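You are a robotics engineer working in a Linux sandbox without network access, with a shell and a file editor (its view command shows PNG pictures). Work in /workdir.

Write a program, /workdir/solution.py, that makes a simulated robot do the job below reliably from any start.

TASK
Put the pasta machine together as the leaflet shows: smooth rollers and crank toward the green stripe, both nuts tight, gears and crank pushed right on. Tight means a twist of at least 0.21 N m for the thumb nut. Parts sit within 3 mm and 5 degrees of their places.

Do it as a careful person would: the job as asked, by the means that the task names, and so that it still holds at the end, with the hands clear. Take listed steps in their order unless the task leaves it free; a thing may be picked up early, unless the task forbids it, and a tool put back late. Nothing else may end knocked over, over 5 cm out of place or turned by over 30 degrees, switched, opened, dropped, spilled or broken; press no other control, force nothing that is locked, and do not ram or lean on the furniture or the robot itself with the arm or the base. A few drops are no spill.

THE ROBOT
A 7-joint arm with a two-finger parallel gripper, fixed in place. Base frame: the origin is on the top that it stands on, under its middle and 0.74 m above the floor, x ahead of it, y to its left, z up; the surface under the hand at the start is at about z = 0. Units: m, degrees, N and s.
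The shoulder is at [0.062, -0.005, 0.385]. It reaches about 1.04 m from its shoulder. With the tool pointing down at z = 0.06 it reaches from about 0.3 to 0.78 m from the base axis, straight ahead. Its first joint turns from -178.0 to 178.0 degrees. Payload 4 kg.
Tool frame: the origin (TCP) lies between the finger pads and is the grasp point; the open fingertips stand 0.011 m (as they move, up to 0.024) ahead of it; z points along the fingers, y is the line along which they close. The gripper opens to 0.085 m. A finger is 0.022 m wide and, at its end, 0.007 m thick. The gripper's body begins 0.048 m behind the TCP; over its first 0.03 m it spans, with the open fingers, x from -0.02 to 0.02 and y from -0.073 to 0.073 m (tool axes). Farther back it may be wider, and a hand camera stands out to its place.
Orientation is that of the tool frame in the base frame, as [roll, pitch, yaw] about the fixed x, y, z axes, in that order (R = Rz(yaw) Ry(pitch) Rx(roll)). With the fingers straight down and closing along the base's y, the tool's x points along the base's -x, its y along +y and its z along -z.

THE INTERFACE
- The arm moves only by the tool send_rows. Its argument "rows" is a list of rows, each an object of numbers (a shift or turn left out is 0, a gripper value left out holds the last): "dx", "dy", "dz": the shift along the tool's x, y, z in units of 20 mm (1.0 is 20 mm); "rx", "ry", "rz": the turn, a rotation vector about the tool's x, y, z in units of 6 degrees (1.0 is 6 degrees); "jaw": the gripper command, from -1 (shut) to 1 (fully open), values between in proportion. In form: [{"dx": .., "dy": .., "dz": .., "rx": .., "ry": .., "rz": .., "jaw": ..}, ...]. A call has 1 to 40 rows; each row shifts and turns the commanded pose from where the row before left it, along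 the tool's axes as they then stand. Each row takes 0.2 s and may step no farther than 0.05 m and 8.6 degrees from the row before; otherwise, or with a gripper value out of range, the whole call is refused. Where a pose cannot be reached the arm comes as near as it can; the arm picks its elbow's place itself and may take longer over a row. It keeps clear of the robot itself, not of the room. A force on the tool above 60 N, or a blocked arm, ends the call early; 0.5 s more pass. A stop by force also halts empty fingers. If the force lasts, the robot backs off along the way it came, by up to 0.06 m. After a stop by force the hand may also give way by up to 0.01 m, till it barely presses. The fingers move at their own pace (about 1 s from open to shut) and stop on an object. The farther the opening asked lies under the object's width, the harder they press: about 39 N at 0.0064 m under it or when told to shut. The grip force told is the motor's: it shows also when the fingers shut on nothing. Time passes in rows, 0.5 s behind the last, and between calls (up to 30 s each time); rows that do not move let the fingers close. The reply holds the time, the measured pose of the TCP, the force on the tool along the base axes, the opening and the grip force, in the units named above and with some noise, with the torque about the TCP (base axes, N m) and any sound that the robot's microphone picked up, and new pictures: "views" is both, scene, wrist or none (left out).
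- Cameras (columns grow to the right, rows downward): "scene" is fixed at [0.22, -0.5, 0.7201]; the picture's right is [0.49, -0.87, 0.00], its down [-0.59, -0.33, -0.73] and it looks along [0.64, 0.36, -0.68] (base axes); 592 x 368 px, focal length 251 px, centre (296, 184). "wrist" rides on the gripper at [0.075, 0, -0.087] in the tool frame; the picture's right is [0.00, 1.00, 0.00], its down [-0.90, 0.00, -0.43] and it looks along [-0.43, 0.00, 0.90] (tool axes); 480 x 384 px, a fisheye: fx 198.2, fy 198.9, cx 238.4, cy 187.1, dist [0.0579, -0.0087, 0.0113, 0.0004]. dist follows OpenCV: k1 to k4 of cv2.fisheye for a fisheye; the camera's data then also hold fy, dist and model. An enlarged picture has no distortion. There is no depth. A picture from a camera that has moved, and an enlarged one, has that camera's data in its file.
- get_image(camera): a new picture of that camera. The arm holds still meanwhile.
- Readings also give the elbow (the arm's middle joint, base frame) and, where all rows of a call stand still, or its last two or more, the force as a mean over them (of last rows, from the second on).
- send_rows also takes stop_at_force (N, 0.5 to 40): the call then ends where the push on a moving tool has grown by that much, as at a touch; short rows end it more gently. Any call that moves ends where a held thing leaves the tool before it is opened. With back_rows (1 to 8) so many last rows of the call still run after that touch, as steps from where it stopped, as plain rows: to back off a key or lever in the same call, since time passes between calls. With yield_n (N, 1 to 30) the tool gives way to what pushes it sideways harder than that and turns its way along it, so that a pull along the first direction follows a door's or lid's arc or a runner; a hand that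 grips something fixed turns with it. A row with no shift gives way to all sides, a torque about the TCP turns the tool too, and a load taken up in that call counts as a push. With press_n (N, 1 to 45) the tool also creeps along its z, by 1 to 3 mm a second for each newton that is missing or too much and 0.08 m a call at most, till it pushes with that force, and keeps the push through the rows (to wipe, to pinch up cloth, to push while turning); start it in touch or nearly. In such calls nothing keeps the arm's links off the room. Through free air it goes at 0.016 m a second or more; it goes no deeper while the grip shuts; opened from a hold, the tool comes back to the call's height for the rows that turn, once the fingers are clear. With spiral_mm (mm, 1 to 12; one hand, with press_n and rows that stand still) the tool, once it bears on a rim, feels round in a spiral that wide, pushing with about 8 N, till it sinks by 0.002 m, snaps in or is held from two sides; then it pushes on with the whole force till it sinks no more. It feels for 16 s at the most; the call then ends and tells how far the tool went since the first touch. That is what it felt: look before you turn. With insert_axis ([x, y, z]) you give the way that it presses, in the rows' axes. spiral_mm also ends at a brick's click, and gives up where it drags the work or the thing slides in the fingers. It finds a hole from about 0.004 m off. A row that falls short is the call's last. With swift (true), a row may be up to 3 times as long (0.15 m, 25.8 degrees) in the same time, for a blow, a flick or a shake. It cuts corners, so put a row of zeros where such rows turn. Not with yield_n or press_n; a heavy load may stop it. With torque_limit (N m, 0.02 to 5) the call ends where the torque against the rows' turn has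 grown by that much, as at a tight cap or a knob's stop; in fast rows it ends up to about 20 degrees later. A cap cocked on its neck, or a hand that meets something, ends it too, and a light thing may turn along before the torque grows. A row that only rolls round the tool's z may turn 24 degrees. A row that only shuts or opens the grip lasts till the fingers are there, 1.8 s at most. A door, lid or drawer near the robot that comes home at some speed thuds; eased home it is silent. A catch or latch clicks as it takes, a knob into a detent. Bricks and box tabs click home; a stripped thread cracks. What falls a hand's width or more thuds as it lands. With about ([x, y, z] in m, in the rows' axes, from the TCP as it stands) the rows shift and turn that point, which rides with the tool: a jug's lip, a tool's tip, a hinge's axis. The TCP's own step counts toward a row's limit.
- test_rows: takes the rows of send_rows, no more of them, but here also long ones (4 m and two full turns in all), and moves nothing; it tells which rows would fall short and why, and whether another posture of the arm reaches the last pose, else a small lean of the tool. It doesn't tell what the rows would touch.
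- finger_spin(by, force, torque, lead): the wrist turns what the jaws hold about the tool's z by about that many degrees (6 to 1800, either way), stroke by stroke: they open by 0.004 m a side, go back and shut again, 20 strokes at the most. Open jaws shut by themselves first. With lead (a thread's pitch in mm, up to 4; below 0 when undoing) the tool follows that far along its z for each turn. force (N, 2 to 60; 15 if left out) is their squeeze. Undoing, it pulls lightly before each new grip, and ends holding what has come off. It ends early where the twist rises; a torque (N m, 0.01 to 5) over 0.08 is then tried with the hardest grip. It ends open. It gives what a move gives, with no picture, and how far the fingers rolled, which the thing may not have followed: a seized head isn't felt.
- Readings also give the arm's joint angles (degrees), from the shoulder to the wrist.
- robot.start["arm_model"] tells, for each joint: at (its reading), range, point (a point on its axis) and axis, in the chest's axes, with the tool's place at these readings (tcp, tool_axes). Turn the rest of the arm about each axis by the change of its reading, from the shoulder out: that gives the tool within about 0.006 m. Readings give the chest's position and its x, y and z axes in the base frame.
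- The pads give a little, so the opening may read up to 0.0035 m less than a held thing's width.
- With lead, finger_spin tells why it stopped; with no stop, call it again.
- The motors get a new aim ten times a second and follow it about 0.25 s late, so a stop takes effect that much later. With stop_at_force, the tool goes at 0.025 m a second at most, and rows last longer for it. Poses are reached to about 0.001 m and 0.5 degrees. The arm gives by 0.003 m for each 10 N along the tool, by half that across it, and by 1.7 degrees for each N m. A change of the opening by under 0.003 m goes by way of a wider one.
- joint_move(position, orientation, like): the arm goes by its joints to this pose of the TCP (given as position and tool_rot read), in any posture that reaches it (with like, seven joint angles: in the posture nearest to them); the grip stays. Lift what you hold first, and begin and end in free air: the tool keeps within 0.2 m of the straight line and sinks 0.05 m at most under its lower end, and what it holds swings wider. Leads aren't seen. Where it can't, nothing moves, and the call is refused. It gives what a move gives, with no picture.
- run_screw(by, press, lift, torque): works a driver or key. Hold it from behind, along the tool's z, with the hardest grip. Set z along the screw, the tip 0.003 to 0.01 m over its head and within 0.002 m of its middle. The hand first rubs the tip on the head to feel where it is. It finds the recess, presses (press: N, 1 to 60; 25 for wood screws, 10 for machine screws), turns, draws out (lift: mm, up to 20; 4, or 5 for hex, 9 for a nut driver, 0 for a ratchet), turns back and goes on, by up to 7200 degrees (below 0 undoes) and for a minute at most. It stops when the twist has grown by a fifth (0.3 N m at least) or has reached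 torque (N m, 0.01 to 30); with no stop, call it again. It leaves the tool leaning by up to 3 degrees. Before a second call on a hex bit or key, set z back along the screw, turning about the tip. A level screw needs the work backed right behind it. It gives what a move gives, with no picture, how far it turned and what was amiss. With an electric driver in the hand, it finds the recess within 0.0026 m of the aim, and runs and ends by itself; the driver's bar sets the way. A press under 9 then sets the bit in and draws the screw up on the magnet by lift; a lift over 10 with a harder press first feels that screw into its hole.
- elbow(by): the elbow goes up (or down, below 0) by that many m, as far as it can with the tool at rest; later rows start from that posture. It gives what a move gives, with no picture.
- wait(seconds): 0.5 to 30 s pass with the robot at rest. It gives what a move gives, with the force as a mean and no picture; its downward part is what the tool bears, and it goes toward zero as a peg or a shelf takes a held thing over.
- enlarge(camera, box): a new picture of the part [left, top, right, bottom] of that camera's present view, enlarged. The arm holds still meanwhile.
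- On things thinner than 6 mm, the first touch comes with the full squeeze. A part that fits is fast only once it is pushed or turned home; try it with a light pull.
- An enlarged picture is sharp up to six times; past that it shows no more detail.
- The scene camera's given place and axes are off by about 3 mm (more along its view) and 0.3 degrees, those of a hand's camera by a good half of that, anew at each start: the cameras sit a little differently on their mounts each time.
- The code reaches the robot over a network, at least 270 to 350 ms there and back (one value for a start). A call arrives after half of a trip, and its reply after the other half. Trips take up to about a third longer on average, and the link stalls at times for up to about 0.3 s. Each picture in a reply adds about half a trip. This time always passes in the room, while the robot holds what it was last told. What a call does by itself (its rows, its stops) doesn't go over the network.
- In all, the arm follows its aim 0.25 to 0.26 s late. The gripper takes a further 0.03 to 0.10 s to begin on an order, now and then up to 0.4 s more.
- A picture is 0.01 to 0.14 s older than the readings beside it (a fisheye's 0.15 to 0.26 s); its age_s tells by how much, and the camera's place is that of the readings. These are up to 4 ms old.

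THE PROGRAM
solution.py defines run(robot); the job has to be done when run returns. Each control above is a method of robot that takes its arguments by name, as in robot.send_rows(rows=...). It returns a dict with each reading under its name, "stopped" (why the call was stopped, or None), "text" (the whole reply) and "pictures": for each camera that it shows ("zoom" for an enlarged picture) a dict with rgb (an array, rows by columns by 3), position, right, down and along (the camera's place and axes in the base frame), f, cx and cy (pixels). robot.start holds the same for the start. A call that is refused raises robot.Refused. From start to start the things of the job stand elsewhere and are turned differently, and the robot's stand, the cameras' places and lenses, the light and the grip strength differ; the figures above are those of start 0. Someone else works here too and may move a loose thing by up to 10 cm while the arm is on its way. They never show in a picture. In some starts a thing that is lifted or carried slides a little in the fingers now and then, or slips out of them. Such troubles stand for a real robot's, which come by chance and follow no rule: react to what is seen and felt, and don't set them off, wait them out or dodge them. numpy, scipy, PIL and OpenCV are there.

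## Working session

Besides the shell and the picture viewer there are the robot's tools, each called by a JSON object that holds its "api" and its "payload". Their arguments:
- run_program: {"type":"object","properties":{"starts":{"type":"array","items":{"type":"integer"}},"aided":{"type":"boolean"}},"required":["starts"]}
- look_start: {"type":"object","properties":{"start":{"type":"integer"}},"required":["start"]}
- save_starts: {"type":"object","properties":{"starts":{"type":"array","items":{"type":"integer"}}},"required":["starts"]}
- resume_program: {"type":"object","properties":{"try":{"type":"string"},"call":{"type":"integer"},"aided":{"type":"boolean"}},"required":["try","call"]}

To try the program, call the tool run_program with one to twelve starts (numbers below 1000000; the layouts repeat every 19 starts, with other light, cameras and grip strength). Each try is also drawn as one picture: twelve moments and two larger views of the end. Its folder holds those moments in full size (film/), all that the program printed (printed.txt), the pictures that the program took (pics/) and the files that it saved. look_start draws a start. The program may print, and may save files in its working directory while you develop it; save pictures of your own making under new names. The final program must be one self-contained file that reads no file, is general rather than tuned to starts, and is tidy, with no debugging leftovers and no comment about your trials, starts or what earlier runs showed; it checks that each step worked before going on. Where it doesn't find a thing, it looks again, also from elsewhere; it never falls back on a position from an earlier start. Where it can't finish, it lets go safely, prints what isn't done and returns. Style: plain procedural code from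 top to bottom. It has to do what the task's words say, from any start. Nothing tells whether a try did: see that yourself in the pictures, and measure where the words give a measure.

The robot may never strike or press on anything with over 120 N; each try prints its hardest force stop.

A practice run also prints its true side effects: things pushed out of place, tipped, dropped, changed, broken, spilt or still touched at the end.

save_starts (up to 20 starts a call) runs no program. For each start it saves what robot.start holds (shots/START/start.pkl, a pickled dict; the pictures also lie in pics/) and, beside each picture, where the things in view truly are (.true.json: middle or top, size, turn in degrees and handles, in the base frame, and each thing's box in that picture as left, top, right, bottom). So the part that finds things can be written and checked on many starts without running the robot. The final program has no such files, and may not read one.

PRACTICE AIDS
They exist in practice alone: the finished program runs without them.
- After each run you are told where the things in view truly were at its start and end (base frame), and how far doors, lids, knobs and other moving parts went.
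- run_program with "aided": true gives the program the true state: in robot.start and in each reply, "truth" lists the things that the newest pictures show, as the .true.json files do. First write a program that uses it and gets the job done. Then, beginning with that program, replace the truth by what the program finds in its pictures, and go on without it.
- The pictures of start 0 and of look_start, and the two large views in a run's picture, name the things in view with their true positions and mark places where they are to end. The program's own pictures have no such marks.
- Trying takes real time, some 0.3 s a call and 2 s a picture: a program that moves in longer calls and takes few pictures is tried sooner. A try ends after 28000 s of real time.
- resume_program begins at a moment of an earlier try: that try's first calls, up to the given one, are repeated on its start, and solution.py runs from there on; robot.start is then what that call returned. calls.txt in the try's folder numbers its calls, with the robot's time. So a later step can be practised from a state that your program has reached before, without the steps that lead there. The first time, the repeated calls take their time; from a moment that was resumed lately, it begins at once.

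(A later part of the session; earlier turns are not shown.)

```bash
cd /workdir; cat src/a_geo.py src/b_shapes.py src/c_arm.py
```

```text
import re

import cv2
import numpy as np
from scipy.spatial.transform import Rotation

X, Y, Z = np.eye(3)
MM = 0.001

# The robot, its last reading, the hand camera's correction and all that is known of the table.
S = {}


class Trouble(Exception):
    """A step did not work."""


# ---------------------------------------------------------------- poses (4 x 4 matrices)

def unit(v):
    return v / np.maximum(np.linalg.norm(v, axis=-1, keepdims=True), 1e-12)


def shift(x=0.0, y=0.0, z=0.0):
    T = np.eye(4)
    T[:3, 3] = x, y, z
    return T


def turn(axis, degrees):
    x, y, z = axis
    K = np.array([[0, -z, y], [z, 0, -x], [-y, x, 0]])
    a = np.radians(degrees)
    T = np.eye(4)
    T[:3, :3] += np.sin(a) * K + (1 - np.cos(a)) * K @ K
    return T


def pose(place, axes):
    T = shift(*place)
    T[:3, :3] = axes
    return T


def twist(v):
    return pose(v[:3], Rotation.from_rotvec(v[3:]).as_matrix())


def untwist(T):
    return np.r_[T[:3, 3], Rotation.from_matrix(T[:3, :3]).as_rotvec()]


def inv(T):
    return pose(-T[:3, :3].T @ T[:3, 3], T[:3, :3].T)


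def apply(T, points):
    return np.asarray(points) @ T[:3, :3].T + T[:3, 3]


def flat(x, y, yaw, z=0.0):
    return shift(x, y, z) @ turn(Z, yaw)


def heading(T):
    return np.degrees(np.arctan2(T[1, 0], T[0, 0]))


def apart(A, B):
    """Distance (m) and angle (degrees) between two poses."""
    d = untwist(inv(A) @ B)
    return np.linalg.norm(d[:3]), np.degrees(np.linalg.norm(d[3:]))


def across(axis):
    u = unit(np.cross(axis, Z if abs(axis[2]) < 0.9 else X))
    return u, np.cross(axis, u)


DOWN = turn(Y, 180)


# ---------------------------------------------------------------- shapes of the parts (written in mm)
# A shape has edges to look for (lines, rings, the sides of rods), convex solids that hide them
# and boxes that the hand keeps clear of. A part lies on its z = 0.

def new_shape():
    return {"lines": [], "rings": [], "rods": [], "solids": [], "boxes": []}


def add_lines(shape, corners, closed=True):
    corners = np.array(corners, float) * MM
    for i in range(len(corners) - (0 if closed else 1)):
        shape["lines"].append((corners[i], corners[(i + 1) % len(corners)]))


def add_ring(shape, middle, axis, radius):
    shape["rings"].append((np.array(middle) * MM, axis, radius * MM))


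def add_prism(shape, profile, x):
    for end in x:
        add_lines(shape, [(end, y, z) for y, z in profile])
    for y, z in profile:
        add_lines(shape, [(x[0], y, z), (x[1], y, z)], False)


def box(x, y, z):
    return np.sort(np.array([x, y, z], float), axis=1).T * MM


def box_solid(corners):
    return np.vstack([np.eye(3), -np.eye(3)]), np.r_[corners[1], -corners[0]]


def add_block(shape, x, y, z, edges=True):
    shape["boxes"].append(box(x, y, z))
    shape["solids"].append(box_solid(box(x, y, z)))
    if edges:
        add_prism(shape, [(y[0], z[0]), (y[1], z[0]), (y[1], z[1]), (y[0], z[1])], x)


def add_rod(shape, a, b, radius, rims=(True, True)):
    axis = unit(np.array(b, float) - a)
    for end, rim in zip((a, b), rims):
        if rim:
            add_ring(shape, end, axis, radius)
    a, b, radius = np.array(a) * MM, np.array(b) * MM, radius * MM
    shape["rods"].append((a, b, radius))
    u, v = across(axis)
    angles = np.arange(12) * np.pi / 6
    normals = np.outer(np.cos(angles), u) + np.outer(np.sin(angles), v)
    shape["solids"].append((np.vstack([normals, axis, -axis]), np.r_[normals @ a + 0.966 * radius, axis @ b, -axis @ a]))
    width = radius * (1 - np.abs(axis))
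    shape["boxes"].append(np.array([np.minimum(a, b) - width, np.maximum(a, b) + width]))


def base_shape():
    shape = new_shape()
    add_block(shape, (-107, 107), (-74.7, 74.7), (0, 10), False)
    add_lines(shape, [(-107, -74.7, 10), (107, -74.7, 10), (107, 74.7, 10), (-107, 74.7, 10)])
    for side in (-1, 1):
        add_lines(shape, [(60 * side, -62.5, 10.2), (60 * side, -73, 10.2)], False)
        add_rod(shape, (80 * side, 0, 10), (80 * side, 0, 168.8), 4, (False, False))
        add_ring(shape, (80 * side, 0, 169.8), Z, 3)
    return shape


def frame_shape():
    shape = new_shape()
    profile = [(-62, 5), (-62, 124)]
    for y in (-47, -22, 22, 47):
        profile += [(y - 6.8, 124), (y - 4.55, 119), (y - 4.55, 101), (y + 4.55, 101), (y + 4.55, 119), (y + 6.8, 124)]
    add_prism(shape, profile + [(62, 124), (62, 5)], (-8, 8))
    add_ring(shape, (0, 0, 124), Z, 4.55)
    add_block(shape, (-14, 14), (-62, 62), (0, 4))
    add_block(shape, (-8, 8), (-62, 62), (0, 101), False)
    for y in ((-62, -51.6), (-42.4, -26.6), (-17.4, 17.4), (26.6, 42.4), (51.6, 62)):
        add_block(shape, (-8, 8), y, (101, 124), False)
    return shape


def chute_shape():
    shape = new_shape()
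    add_prism(shape, [(-55, 0), (-55, 4), (-6, 42), (-6, 62), (6, 62), (6, 42), (55, 4), (55, 0)], (-64, 64))
    add_block(shape, (-64, 64), (-6, 6), (0, 62), False)
    slope = unit(np.array([0, 38, 49]))
    depth = slope @ [0, 55, 4]
    shape["solids"].append((np.array([slope, slope * [1, -1, 1], X, -X, -Z]), np.array([depth, depth, 64, 64, 0]) * MM))
    shape["boxes"] += [box((-64, 64), (-y, y), (0, z)) for y, z in ((55, 17), (38, 30), (22, 42))]
    return shape


def roller_shape():
    shape = new_shape()
    add_rod(shape, (-71, 0, 12), (71, 0, 12), 12)
    for side in (-1, 1):
        add_rod(shape, (71 * side, 0, 12), (108 * side, 0, 12), 4, (False, True))
    return shape


def bar_shape():
    shape = new_shape()
    add_block(shape, (-8, 8), (-62, 62), (13.5, 22.5))
    add_ring(shape, (0, 0, 22.5), Z, 4.85)
    for y in (-47, -22, 22, 47):
        add_block(shape, (-8, 8), (y - 3.8, y + 3.8), (0, 13.5))
    return shape


def tie_shape():
    shape = new_shape()
    add_block(shape, (-94, 94), (-9, 9), (0, 10))
    for side in (-1, 1):
        add_ring(shape, (80 * side, 0, 10), Z, 4.8)
    return shape


def nut_shape():
    shape = new_shape()
    add_rod(shape, (0, 0, 0), (0, 0, 14), 13.7)
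    for z in (0, 14):
        add_ring(shape, (0, 0, z), Z, 4.3)
    return shape


def moved_shape(shape, T):
    """A shape in other axes, which must lie square to its own."""
    R = T[:3, :3]
    return {"lines": [apply(T, line) for line in shape["lines"]],
            "rings": [(apply(T, middle), R @ axis, radius) for middle, axis, radius in shape["rings"]],
            "rods": [(apply(T, a), apply(T, b), radius) for a, b, radius in shape["rods"]],
            "solids": [(normals @ R.T, offsets + normals @ R.T @ T[:3, 3]) for normals, offsets in shape["solids"]],
            "boxes": [np.sort(apply(T, corners), axis=0) for corners in shape["boxes"]]}


def wheel_shape(spin=None):
    """A gear that stands on its rim: plain, or with its teeth turned by so many degrees."""
    shape = new_shape()
    add_rod(shape, (-7, 0, 12), (7, 0, 12), 13 if spin is None else 11, (spin is None,) * 2)
    shape["boxes"] = [box((-7, 7), (-12, 12), (0, 24))]
    for side in (-1, 1):
        add_ring(shape, (7 * side, 0, 12), X, 4.3)
    if spin is not None:
        shape["rods"] = []
        teeth = [shift(z=0.012) @ turn(X, spin + k * 360 / 14) for k in range(14)]
        flanks = np.array([(0, 10.7, -1.4), (0, 13.4, -0.8), (0, 13.4, 0.8), (0, 10.7, 1.4)]) * MM
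        add_prism(shape, np.vstack([apply(T, flanks) for T in teeth])[:, 1:] / MM, (-7, 7))
        tooth = dict(new_shape(), solids=[box_solid(box((-7, 7), (0, 13.4), (-1, 1)))])
        shape["solids"] += [moved_shape(tooth, T)["solids"][0] for T in teeth]
    return shape


def crank_shape():
    shape = new_shape()
    add_rod(shape, (0, 0, 10), (28, 0, 10), 10)
    add_block(shape, (23, 28), (8, 78), (3.5, 16.5))
    add_rod(shape, (28, 70, 10), (78, 70, 10), 10)
    return shape


def leaflet_shape():
    shape = new_shape()
    add_lines(shape, [(-210, 60, 110), (-210, 0, 2), (210, 0, 2), (210, 60, 110)], False)
    shape["boxes"] += [box((-213, 213), (0.52 * z - 5, 230), (z, z + 36)) for z in range(0, 288, 36)]
    return shape


ON_RIM = shift(z=0.012) @ turn(Y, 90) @ shift(z=-0.007)
SHAPES = {"base": base_shape(), "frame": frame_shape(), "chute": chute_shape(), "smooth": roller_shape(),
          "grooved": roller_shape(), "bar": bar_shape(), "tie": tie_shape(), "nut": nut_shape(), "wheel": wheel_shape(),
          "gear": moved_shape(wheel_shape(), inv(ON_RIM)), "crank": crank_shape(), "leaflet": leaflet_shape()}
TEETH = {"wheel": [wheel_shape(spin) for spin in np.arange(0, 25, 1.5)]}
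TEETH["gear"] = [moved_shape(shape, inv(ON_RIM)) for shape in TEETH["wheel"]]


def fingertip(gap):
    """How far the fingertips stand ahead of the tool's origin."""
    return 0.011 + 0.057 * (np.sqrt(1 - ((gap / 2 - 0.0053) / 0.057) ** 2) - 0.76)


def finger_boxes(gap):
    tip, half = fingertip(gap) / MM, gap / 2 / MM
    boxes = []
    for side in (-1, 1):
        boxes += [box((-11, 11), (side * half, side * (half + 7)), (tip - 38, tip)),
                  box((-8, 8), (side * half, side * (half + 14)), (tip - 40, tip - 6)),
                  box((-15, 15), (side * half, side * (half + 31)), (tip - 62, tip - 38)),
                  box((-20, 20), (side * min(half, 15), side * min(half + 42, 75)), (-52, tip - 60))]
    return boxes


def hand_boxes(gap):
    wide = min(58 + gap / 3 / MM, 75)
    return finger_boxes(gap) + [box((-20, 20), (-wide, wide), (-98, -48)), box((-40, 40), (-44, 44), (-150, -96)),
                                box((-57, -33), (-35, 35), (-123, -83)), box((62, 99), (-15, 15), (-118, -81)),
                                box((30, 88), (-47, 47), (-200, -128)), box((-48, 48), (-48, 48), (-360, -150))]


def placed(T, boxes):
    """Boxes as middles, axes and half sizes in the base frame."""
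    boxes = np.array(boxes)
    return apply(T, boxes.mean(1)), np.tile(T[:3, :3].T, (len(boxes), 1, 1)), (boxes[:, 1] - boxes[:, 0]) / 2


def joined(groups):
    return tuple(np.concatenate(items) for items in zip(*groups))


def clearance(first, second):
    """The least gap between two sets of placed boxes (by separating axes); below 0 they overlap."""
    reach = np.linalg.norm(first[2], axis=1)[:, None] + np.linalg.norm(second[2], axis=1)
    i, j = np.nonzero(np.linalg.norm(first[0][:, None] - second[0], axis=2) < reach + 0.04)
    if not len(i):
        return 0.04
    a, b = first[1][i], second[1][j]
    mixed = np.cross(a[:, :, None], b[:, None]).reshape(-1, 9, 3)
    axes = np.concatenate([a, b, unit(mixed + 1e-9 * a[:, :1])], axis=1)
    gaps = np.abs(np.einsum("nkd,nd->nk", axes, first[0][i] - second[0][j]))
    gaps -= np.einsum("nke,ne->nk", np.abs(axes @ a.transpose(0, 2, 1)), first[2][i])
    gaps -= np.einsum("nke,ne->nk", np.abs(axes @ b.transpose(0, 2, 1)), second[2][j])
    return min(gaps.max(1).min(), 0.04)


# ---------------------------------------------------------------- the arm

SHOULDER = np.array([0.06, 0.0, 0.385])
UPPER_ARM, FOREARM, HAND = 0.4208, 0.3143, 0.3096
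JOINT_LOW = np.array([-115, -15, -170, 16, -120, 10, -163])
JOINT_HIGH = np.array([86, 120, 170, 142, 120, 113, 163])
CAMERA = pose([0.075, 0, -0.087], [[0, -0.9021, -0.4315], [1, 0, 0], [0, -0.4315, 0.9021]])


def joints_for(T, slack=0):
    """Elbow-up joint angles for a tool pose, or None where it is out of easy reach."""
    w = T[:3, 3] - HAND * T[:3, 2] - SHOULDER
    d = np.linalg.norm(w)
    if not 0.2 < d < UPPER_ARM + FOREARM:
        return None
    j1 = np.degrees(np.arctan2(w[1], w[0]))
    j2 = 90 - np.degrees(np.arcsin(w[2] / d) + np.arccos((UPPER_ARM**2 + d * d - FOREARM**2) / (2 * UPPER_ARM * d)))
    j4 = 180 - np.degrees(np.arccos((UPPER_ARM**2 + FOREARM**2 - d * d) / (2 * UPPER_ARM * FOREARM)))
    W = (turn(Z, j1) @ turn(Y, j2 + j4))[:3, :3].T @ T[:3, :3]
    j5 = -np.degrees(np.arctan2(W[1, 2], W[0, 2]))
    j6 = np.degrees(np.arccos(np.clip(W[2, 2], -1, 1)))
    j7 = np.degrees(np.arctan2(W[2, 1], W[2, 0]))
    q = np.array([j1, j2, 0, j4, j5, j6, j7])
    return q if np.all((q > JOINT_LOW - slack) & (q < JOINT_HIGH + slack)) else None


def tool_at(q):
    T = shift(*SHOULDER) @ turn(Z, q[0]) @ turn(Y, q[1]) @ shift(z=UPPER_ARM) @ turn(Z, -q[2])
    T = T @ turn(Y, q[3]) @ shift(z=FOREARM) @ turn(Z, -q[4]) @ turn(Y, q[5])
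    return T @ turn(Z, 180 - q[6]) @ shift(z=HAND)


def note(reply):
    """Keep the readings of a reply."""
    S["reply"] = reply
    S["tool"] = pose(reply["position"], Rotation.from_euler("xyz", reply["tool_rot"], degrees=True).as_matrix())
    S["gap"] = reply["finger_gap"]
    S["force"] = np.array(reply["contact_force"])
    S["joints"] = np.array(reply["joint angles"])
    trace(reply)
    return reply


def rows_between(A, B, step, swing):
    distance, angle = apart(A, B)
    n = int(max(1, np.ceil(distance / step), np.ceil(angle / swing)))
    d = untwist(inv(A) @ B)
    rows = []
    for i in range(n):
        move = Rotation.from_rotvec(-d[3:] * i / n).apply(d[:3]) / n / 0.02
        spin = np.degrees(d[3:]) / n / 6
        rows.append(dict(zip(("dx", "dy", "dz", "rx", "ry", "rz"), np.r_[move, spin].tolist())))
    return rows


def send(rows, **options):
    for i in range(0, len(rows), 40):
        reply = note(S["robot"].send_rows(rows=rows[i:i + 40], **options))
        if reply["stopped"]:
            break
    return reply["stopped"]


def follow(poses, step=0.04, swing=8.0, rest=0, **options):
    """Go through the poses in straight lines; returns why the arm stopped early, if it did."""
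    rows = []
    for A, B in zip([S["tool"]] + poses[:-1], poses):
        rows += rows_between(A, B, step, swing)
    return send(rows + [{"dz": 0.0}] * rest, **options)


def set_gap(gap):
    return send([{"jaw": float(np.clip(gap / 0.0425 - 1, -1, 1))}])
```

```bash
cd /workdir; cat src/d_travel.py src/e_see.py src/f_machine.py
```

```text
# ---------------------------------------------------------------- moving among the things

TABLE = box((-1500, 1500), (-1500, 1500), (-100, 0))
STAND = [box((-92, 122), (-132, 227), (0, 102)), box((8, 112), (-52, 52), (0, 450)), box((-100, -10), (125, 215), (0, 1200))]


def obstacles(without=None, floor=0.0):
    """All that the hand keeps clear of; loose things count as a little larger than they are."""
    groups = [placed(shift(z=floor), [TABLE]), placed(np.eye(4), STAND)]
    for part in S["parts"]:
        if part is not S["held"] and part is not without:
            middles, axes, halves = placed(part["pose"], SHAPES[part["kind"]]["boxes"])
            groups.append((middles, axes, halves + (0 if part["fitted"] else 0.002)))
    return joined(groups)


def tallest_loose():
    loose = [part for part in S["parts"] if not part["fitted"] and part is not S["held"] and part["kind"] != "leaflet"]
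    return max([corners_of(SHAPES[part["kind"]], part["pose"])[:, 2].max() for part in loose] + [0.0])


def moving_boxes(T, gap, with_load=True):
    groups = [placed(T, hand_boxes(gap))]
    q = joints_for(T, 30)
    if q is not None:
        elbow = shift(*SHOULDER) @ turn(Z, q[0]) @ turn(Y, q[1]) @ shift(z=UPPER_ARM) @ turn(Y, q[3])
        groups.append(placed(elbow, [box((-48, 48), (-60, 60), (0, 314))]))
    if with_load and S["held"]:
        groups.append(placed(T @ S["grip"], SHAPES[S["held"]["kind"]]["boxes"]))
    return joined(groups)


def lifted(T, height):
    """The pose raised, and drawn in toward the shoulder where the arm would be too short."""
    T = shift(z=height) @ T
    w = T[:3, 3] - HAND * T[:3, 2] - SHOULDER
    out = np.hypot(w[0], w[1])
    excess = out - np.sqrt(max(0.722**2 - w[2] ** 2, 0.01))
    return shift(*(-w[:2] / out * excess)) @ T if height > 0 and excess > 0 else T


def route(A, B, gap):
    """Poses from A to B, along the joints' own way and as low as is safely clear of everything."""
    qa, qb = joints_for(A, 5), joints_for(B, 5)
    if qa is None or qb is None:
        return None
    far = np.linalg.norm(A[:2, 3] - B[:2, 3]) > 0.05
    world = obstacles(floor=tallest_loose() * far)
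    n = int(np.clip(max(np.abs(qa - qb).max() / 7, apart(A, B)[0] / 0.025), 2, 60))
    level = [tool_at(qa + (qb - qa) * k / n) for k in range(n + 1)]
    ends = min(clearance(moving_boxes(T, gap), obstacles()) for T in (A, B))
    best = None
    for rise in np.arange(0, 0.36, 0.025):
        top = min(A[2, 3], B[2, 3]) + rise
        path = [lifted(T, max(top - T[2, 3], 0)) for T in level]
        if any(joints_for(T, 5) is None for T in path):
            continue
        room = min(clearance(moving_boxes(T, gap), world) for T in path)
        if best is None or room > best[0] + 0.002:
            best = room, path
        if room >= 0.022 or (room >= ends - 0.001 > 0.004 and not far):
            break
    if best is None or best[0] < min(0.008, ends - 0.001):
        return None
    return [T for T in best[1] if apart(T, A)[0] + apart(T, A)[1] > 1e-4] + [B]


def swing_to(T):
    """Go to a pose by the joints, in the elbow-up posture; both ends must be well clear."""
    angles = Rotation.from_matrix(T[:3, :3]).as_euler("xyz", degrees=True)
    try:
        note(S["robot"].joint_move(position=T[:3, 3].tolist(), orientation=angles.tolist(), like=joints_for(T, 8).tolist()))
    except S["robot"].Refused as refusal:
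        log("refused", refusal)
        return False
    return True


def tidy_elbow():
    """Bring the elbow back up over the arm where it has wandered aside."""
    q = joints_for(S["tool"], 5)
    if q is not None and np.abs(q - S["joints"]).max() > 25:
        note(S["robot"].elbow(by=0.3))


def travel(T):
    """Go to a pose over everything that is in the way."""
    for attempt in range(3):
        tidy_elbow()
        path = route(S["tool"], T, max(S["gap"], 0.012))
        if path is None:
            raise Trouble("no clear way for the hand")
        stopped = follow(path, step=0.035, swing=7.5, rest=1)
        if stopped:
            raise Trouble("the hand was stopped on its way: " + stopped)
        distance, angle = apart(S["tool"], T)
        if distance < 0.004 and angle < 2:
            return
    raise Trouble("the hand did not get there")


def settle(T):
    """Work off the error that is left after a move, where it is more than the joints' play."""
    for attempt in range(2):
        distance, angle = apart(S["tool"], T)
        if distance < 0.0008 and angle < 0.6:
            return
        follow([S["tool"] @ twist(untwist(inv(S["tool"]) @ T) * 0.7)], rest=1)


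# ---------------------------------------------------------------- pictures, and fitting shapes to their edges

def view_of(picture):
    axes = Rotation.from_matrix(np.stack([picture["right"], picture["down"], picture["along"]], 1)).as_matrix()
    tones = cv2.GaussianBlur(np.sqrt(picture["rgb"].astype(np.float32) + 4) * 10, (0, 0), 0.7)
    return {"told": pose(picture["position"], axes), "f": np.array([picture["f"], picture.get("fy", picture["f"])]),
            "middle": np.array([picture["cx"], picture["cy"]]) - 0.5, "dist": picture.get("dist"),
            "rgb": picture["rgb"], "tones": tones, "gap": S["gap"]}


def hues_only(view):
    """The view with brightness left out, so that glints and shadows make no edges."""
    logs = np.log(cv2.GaussianBlur(view["rgb"].astype(np.float32), (0, 0), 1.0) + 10)
    return dict(view, tones=150 * (logs - logs.mean(2, keepdims=True)))


def camera_of(view):
    return view["told"] @ twist(S["mount"])


def tool_of(view):
    return view["told"] @ inv(CAMERA)


def project(view, points):
    """Pixels of points given in the camera's own axes."""
    if view["dist"] is None:
        return view["f"] * points[..., :2] / np.maximum(points[..., 2:], 1e-3) + view["middle"]
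    off = np.linalg.norm(points[..., :2], axis=-1, keepdims=True) + 1e-9
    angle = np.arctan2(off, points[..., 2:])
    bent = angle * (1 + sum(k * angle ** (2 * i + 2) for i, k in enumerate(view["dist"])))
    return view["f"] * points[..., :2] * bent / off + view["middle"]


def inside(view, pixels, border=3):
    height, width = view["rgb"].shape[:2]
    return np.all((pixels > border) & (pixels < np.array([width, height]) - 1 - border), axis=-1)


def sample(image, pixels):
    pixels = pixels.astype(np.float32)
    return cv2.remap(image, pixels[..., 0], pixels[..., 1], cv2.INTER_LINEAR, borderMode=cv2.BORDER_REPLICATE)


def photograph(points, name="zoom"):
    """An enlarged picture from the hand's camera that takes in the given points."""
    pixels = project(S["lens"], apply(inv(S["tool"] @ CAMERA), points))
    low, high = np.clip(pixels.min(0), 20, [400, 320]), np.clip(pixels.max(0), 60, [460, 364])
    distance = np.linalg.norm(apply(inv(S["tool"] @ CAMERA), points).mean(0))
    middle, half = (low + high) / 2, np.maximum((high - low) / 2 + 4, np.array([38, 30]) * max(1, 0.3 / distance))
    frame = np.clip(np.r_[middle - half, middle + half], 0, [480, 384, 480, 384])
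    picture = S["robot"].enlarge(camera="wrist", box=[int(v) for v in frame])["pictures"]["zoom"]
    keep(name, picture)
    return view_of(picture)


def corners_of(shape, T, margin=0.0):
    boxes = np.array(shape["boxes"]) + np.array([[-margin], [margin]])
    pick = np.indices((2, 2, 2)).reshape(3, -1).T
    return apply(T, boxes[:, pick, np.arange(3)].reshape(-1, 3))


def outline(shape, eye, step):
    """Points along a shape's edges as seen from the eye, and the edges' directions there."""
    lines = list(shape["lines"])
    for a, b, radius in shape["rods"]:
        axis = unit(b - a)
        out = eye - a - axis * ((eye - a) @ axis)
        sine = radius / max(np.linalg.norm(out), radius * 1.01)
        for side in (-1, 1):
            offset = radius * (unit(out) * sine + side * np.cross(axis, unit(out)) * np.sqrt(1 - sine**2))
            lines.append((a + offset, b + offset))
    points, directions = [], []
    for a, b in lines:
        n = max(1, int(np.linalg.norm(b - a) / step))
        points.append(a + np.outer((np.arange(n) + 0.5) / n, b - a))
        directions.append(np.tile(unit(b - a), (n, 1)))
    for middle, axis, radius in shape["rings"]:
        u, v = across(axis)
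        angles = np.linspace(0, 2 * np.pi, max(24, int(9 * radius / step)), endpoint=False)
        points.append(middle + radius * (np.outer(np.cos(angles), u) + np.outer(np.sin(angles), v)))
        directions.append(np.outer(-np.sin(angles), u) + np.outer(np.cos(angles), v))
    return np.vstack(points), np.vstack(directions)


def hidden(points, eye, solids, shrink=0.0003):
    result = np.zeros(len(points), bool)
    for normals, offsets in solids:
        rate = (eye - points) @ normals.T
        t = (offsets - shrink - points @ normals.T) / np.where(np.abs(rate) < 1e-12, 1e-12, rate)
        enter, leave = np.where(rate < 0, t, 0).max(1), np.where(rate >= 0, t, 1).min(1)
        result |= np.maximum(enter, 0) < np.minimum(leave, 1)
    return result


def behind_hand(view, points):
    to_tool = inv(tool_of(view))
    solids = [box_solid(b) for b in finger_boxes(view["gap"]) + [box((-20, 20), (-70, 70), (-90, -48))]]
    return hidden(apply(to_tool, points), apply(to_tool, camera_of(view)[:3, 3]), solids, -0.001)


def visible_edges(shape, T, view, others=(), step=0.002):
    """The points of a shape's edges that a view shows, in the shape's axes, with their directions."""
    eye = camera_of(view)[:3, 3]
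    points, directions = outline(shape, apply(inv(T), eye), step)
    world = apply(T, points)
    seen = inside(view, project(view, apply(inv(camera_of(view)), world)))
    seen &= ~hidden(points, apply(inv(T), eye), shape["solids"]) & ~behind_hand(view, world)
    for other in others:
        back = inv(other["pose"])
        seen &= ~hidden(apply(back, world), apply(back, eye), SHAPES[other["kind"]]["solids"])
    return points[seen], directions[seen]


def pixels_and_normals(view, T, points, directions):
    to_camera = inv(camera_of(view)) @ T
    pixels = project(view, apply(to_camera, points))
    along = unit(project(view, apply(to_camera, points + directions * 1e-4)) - pixels)
    return pixels, along[:, ::-1] * [1, -1]


def nearest_edges(view, pixels, normals, reach):
    """For each pixel, how far along its normal the likeliest edge lies, and how strong that is."""
    steps = np.arange(-np.ceil(reach) - 1.5, np.ceil(reach) + 1.6, 0.5)
    line = pixels[:, None] + steps[:, None] * normals[:, None]
    along = normals[:, None, ::-1] * [1, -1]
    profile = sum(sample(view["tones"], line + k * along) for k in (-1.5, 0, 1.5)) / 3
    slope = np.linalg.norm(profile[:, 2:] - profile[:, :-2], axis=2)
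    before, here, after, steps = slope[:, :-2], slope[:, 1:-1], slope[:, 2:], steps[2:-2]
    score = np.where((here >= before) & (here >= after), np.sqrt(here) * np.exp(-(steps / reach) ** 2), 0)
    at = np.arange(len(score)), score.argmax(1)
    bend = np.minimum(before[at] - 2 * here[at] + after[at], -1e-6)
    return steps[at[1]] + 0.25 * np.clip((before[at] - after[at]) / bend, -1, 1), np.where(score[at] > 0, here[at], 0)


ON_TABLE = np.eye(6)[[0, 1, 5]]


def fit(shape, T, views, free=ON_TABLE, others=(), reaches=(8, 5, 3, 2, 2), calibrate=False):
    """Move a shape along the free twists till its edges lie on those in the views.

    Returns the pose and the share of its edges that were found.
    """
    spread = np.where(np.abs(free[:, :3]).max(1) > 0.5, 0.01, 0.15)
    if calibrate:
        spread = np.r_[spread, [0.0015] * 3, [0.003] * 3]
    gone = np.r_[np.zeros(len(free)), S["mount"] if calibrate else []]
    share = 0.0
    for reach in reaches:
        slopes, misses, strengths = [], [], []
        for view in views:
            points, directions = visible_edges(shape, T, view, others)
            if len(points) < 4:
                continue
            pixels, normals = pixels_and_normals(view, T, points, directions)
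            miss, strength = nearest_edges(view, pixels, normals, reach)
            to_camera = inv(camera_of(view)) @ T
            moved = [to_camera @ twist(way * 1e-5) for way in free]
            if calibrate:
                moved += [twist(-way * 1e-5) @ to_camera for way in np.eye(6)]
            slopes.append(np.stack([((project(view, apply(M, points)) - pixels) * normals).sum(1) / 1e-5 for M in moved], 1))
            misses.append(miss)
            strengths.append(strength)
        if not slopes:
            return T, 0.0
        J, miss, strength = np.vstack(slopes), np.concatenate(misses), np.concatenate(strengths)
        x = np.zeros(len(spread))
        for _ in range(6):
            weight = np.clip((strength - 2) / 8, 0, 1) / (1 + ((miss - J @ x) / (reach / 4)) ** 2) / (reach / 2) ** 2
            x = np.linalg.solve(J.T @ (J * weight[:, None]) + np.diag(spread**-2.0), J.T @ (weight * miss) - gone / spread**2)
        gone = gone + x
        T = T @ twist(x[:len(free)] @ free)
        if calibrate:
            S["mount"] = gone[-6:]
        share = np.mean((np.abs(miss - J @ x) < 1.3) & (strength > 4))
    return T, share


def fit_close(kind, T, view, free, others=()):
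    """Fit a part to a near view; a gear first by its outline, then tooth by tooth."""
    if kind not in TEETH:
        return fit(SHAPES[kind], T, [view], free, others)
    T = fit(SHAPES[kind], T, [hues_only(view)], free, others, (16, 10, 6, 4))[0]
    shape = max(TEETH[kind], key=lambda shape: fit(shape, T, [view], free, others, (4, 2))[1])
    return fit(shape, T, [view], free, others, (4, 3, 2, 2))


def look_from(target, distance, lowest=0.0, heading_near=None, slant=25):
    """A clear, reachable tool pose whose camera looks down on the target, best one first."""
    world = obstacles()
    toward_robot = np.degrees(np.arctan2(SHOULDER[1] - target[1], SHOULDER[0] - target[0]))
    now = joints_for(S["tool"], 12)
    options = []
    for lean in (0, 12, -12, 24, -24, 36):
        outward = turn(Z, toward_robot) @ turn(Y, lean) @ turn(Z, -toward_robot)
        for back in sorted({0, lean / 2, lean}, key=abs):
            if abs(back) > slant:
                continue
            eye = target + apply(turn(Z, toward_robot) @ turn(Y, back), Z * distance)
            for yaw in range(0, 360, 15):
                T = outward @ turn(Z, yaw) @ DOWN
                T[:3, 3] = eye - T[:3, :3] @ CAMERA[:3, 3]
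                sight = unit(apply(inv(T @ CAMERA), target))
                q = joints_for(T)
                if q is None or T[2, 3] < lowest or abs(sight[0]) > 0.35 or not -0.5 < sight[1] < -0.15:
                    continue
                if heading_near is None:
                    swing = abs(q[6] - (0 if now is None else now[6])) / 12
                else:
                    swing = abs((heading(T) - heading_near + 180) % 360 - 180) / 2
                options.append((abs(lean) / 2 + abs(back) + swing, T))
    for cost, T in sorted(options, key=lambda option: option[0]):
        if clearance(moving_boxes(T, S["gap"]), world) > 0.022:
            return T
    return None


# ---------------------------------------------------------------- finding the machine's base

def green_stripes(view, camera):
    """Poses that the base would have for each green strip in a view, the likeliest first."""
    x, y = np.meshgrid(np.arange(0.15, 0.95, 0.002), np.arange(-0.65, 0.65, 0.002))
    points = apply(inv(camera), np.stack([x, y, np.full_like(x, 0.01)], -1))
    pixels = project(view, points)
    top = sample(view["rgb"], pixels).astype(np.float32) + 8
    seen = inside(view, pixels) & (points[..., 2] > 0.1)
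    green = np.log(top[..., 1] / np.maximum(top[..., 0], top[..., 2])) * seen
    mask = cv2.morphologyEx((green > 0.08).astype(np.uint8), cv2.MORPH_CLOSE, np.ones((15, 15), np.uint8))
    count, labels = cv2.connectedComponents(mask)
    found = []
    for label in range(1, count):
        spots = np.c_[x[labels == label], y[labels == label]]
        if len(spots) < 40:
            continue
        sizes, axes = np.linalg.eigh(np.cov(spots.T))
        width, length = np.sqrt(12 * np.abs(sizes))
        if width > 0.035 or not 0.07 < length < 0.16:
            continue
        sides = []
        for flip in (0, 180):
            T = flat(*spots.mean(0), np.degrees(np.arctan2(axes[1, 1], axes[0, 1])) + flip) @ shift(y=0.068)
            plate = apply(T, [(a, b, 0.01) for a in np.linspace(-0.06, 0.06, 7) for b in np.linspace(-0.04, 0.04, 7)])
            sides.append((np.median(sample(view["rgb"], project(view, apply(inv(camera), plate))[None])[..., 0]), flip, T))
        found.append((abs(length - 0.12), min(sides)[2]))
    return [T for error, T in sorted(found, key=lambda item: item[0])]


def slide_to_edges(shape, T, views, ranges, free=ON_TABLE, others=(), blur=2.0):
    """Try a grid of small moves and return the pose whose edges lie on the most contrast."""
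    grid = np.stack(np.meshgrid(*ranges, indexing="ij"), -1).reshape(-1, len(ranges))
    ways = grid @ free
    spins = Rotation.from_rotvec(ways[:, 3:]).as_matrix()
    score = np.zeros(len(grid))
    for view in views:
        points, directions = visible_edges(shape, T, view, others, 0.003)
        if len(points) < 4:
            continue
        every = max(1, len(points) // 200)
        points, directions = points[::every], directions[::every]
        normals = pixels_and_normals(view, T, points, directions)[1]
        moved = np.einsum("gij,nj->gni", spins, points) + ways[:, None, :3]
        pixels = project(view, apply(inv(camera_of(view)) @ T, moved))
        doubled = np.stack([normals[:, 0] ** 2 - normals[:, 1] ** 2, 2 * normals[:, 0] * normals[:, 1]], 1)
        score += (sample(cv2.GaussianBlur(edge_field(view["tones"]), (0, 0), blur), pixels) * doubled).sum(2).mean(1)
    return T @ twist(ways[score.argmax()])


def edge_field(tones):
    """Each pixel's edge as a vector at twice the angle of its normal; strong edges all count alike."""
    gx, gy = cv2.Sobel(tones, cv2.CV_32F, 1, 0) / 8, cv2.Sobel(tones, cv2.CV_32F, 0, 1) / 8
    xx, yy, xy = (gx * gx).sum(2), (gy * gy).sum(2), (gx * gy).sum(2)
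    return np.stack([xx - yy, 2 * xy], -1) / (xx + yy + 25)[..., None]


def span(half, step):
    return np.arange(-round(half / step), round(half / step) + 1) * step


def find_base():
    """Find the base by its stripe, then fit it and the camera's mounting to views from all round."""
    shape = SHAPES["base"]
    follow([lifted(S["tool"], max(0.41 - S["tool"][2, 3], 0))])
    for spot in ((0.5, 0), (0.45, 0.3), (0.45, -0.3), (0.65, 0)):
        T = look_from(np.r_[spot, 0], 0.48, 0.38)
        if T is None or not swing_to(T):
            continue
        wide = S["robot"].get_image(camera="wrist")["pictures"]["wrist"]
        keep("wide", wide)
        guesses = green_stripes(view_of(wide), camera_of(view_of(wide)))
        scene = view_of(S["robot"].start["pictures"]["scene"])
        for guess in (guesses[:2] + green_stripes(scene, scene["told"])[:1]):
            T = look_from(guess[:3, 3], 0.44, 0.33)
            if T is None:
                continue
            travel(T)
            view = photograph(corners_of(shape, guess, 0.03), "base")
            guess = (green_stripes(view, camera_of(view)) + [guess])[0]
            view = hues_only(view)
            guess = slide_to_edges(shape, guess, [view], (span(0.012, 0.002), span(0.008, 0.002), span(0.07, 0.014)))
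            guess, share = fit(shape, guess, [view])
            log("base guess", fmt(guess), share)
            if share > 0.35:
                return guess
    raise Trouble("the base with its green stripe was not found")


def calibrate(guess):
    shape = SHAPES["base"]
    views = []
    azimuth = np.degrees(np.arctan2(guess[1, 3], guess[0, 3] - SHOULDER[0]))
    for swing in (-135, -45, 45, 135) if S["joints"][6] < 0 else (135, 45, -45, -135):
        travel(flat(*guess[:2, 3], azimuth + swing - 180, 0.24) @ DOWN @ shift(x=-0.03))
        send([{"dz": 0.0}] * 2)
        views.append(photograph(apply(guess, [(x, y, 0.01) for x in (-0.11, 0.11) for y in (-0.08, 0.08)]), "cal"))
        for side in (-1, 1):
            views.append(photograph(apply(guess, [(0.08 * side, 0, 0.16)]), "caltip"))
    T, share = fit(shape, guess, [hues_only(view) for view in views[::3]], reaches=(12, 8, 5, 3), calibrate=True)
    T, share = fit(shape, T, views, reaches=(4, 3, 2.5, 2, 2), calibrate=True)
    log("cal", fmt(T), share, S["mount"][:3] * 1000, np.degrees(S["mount"][3:]))
    return T
```

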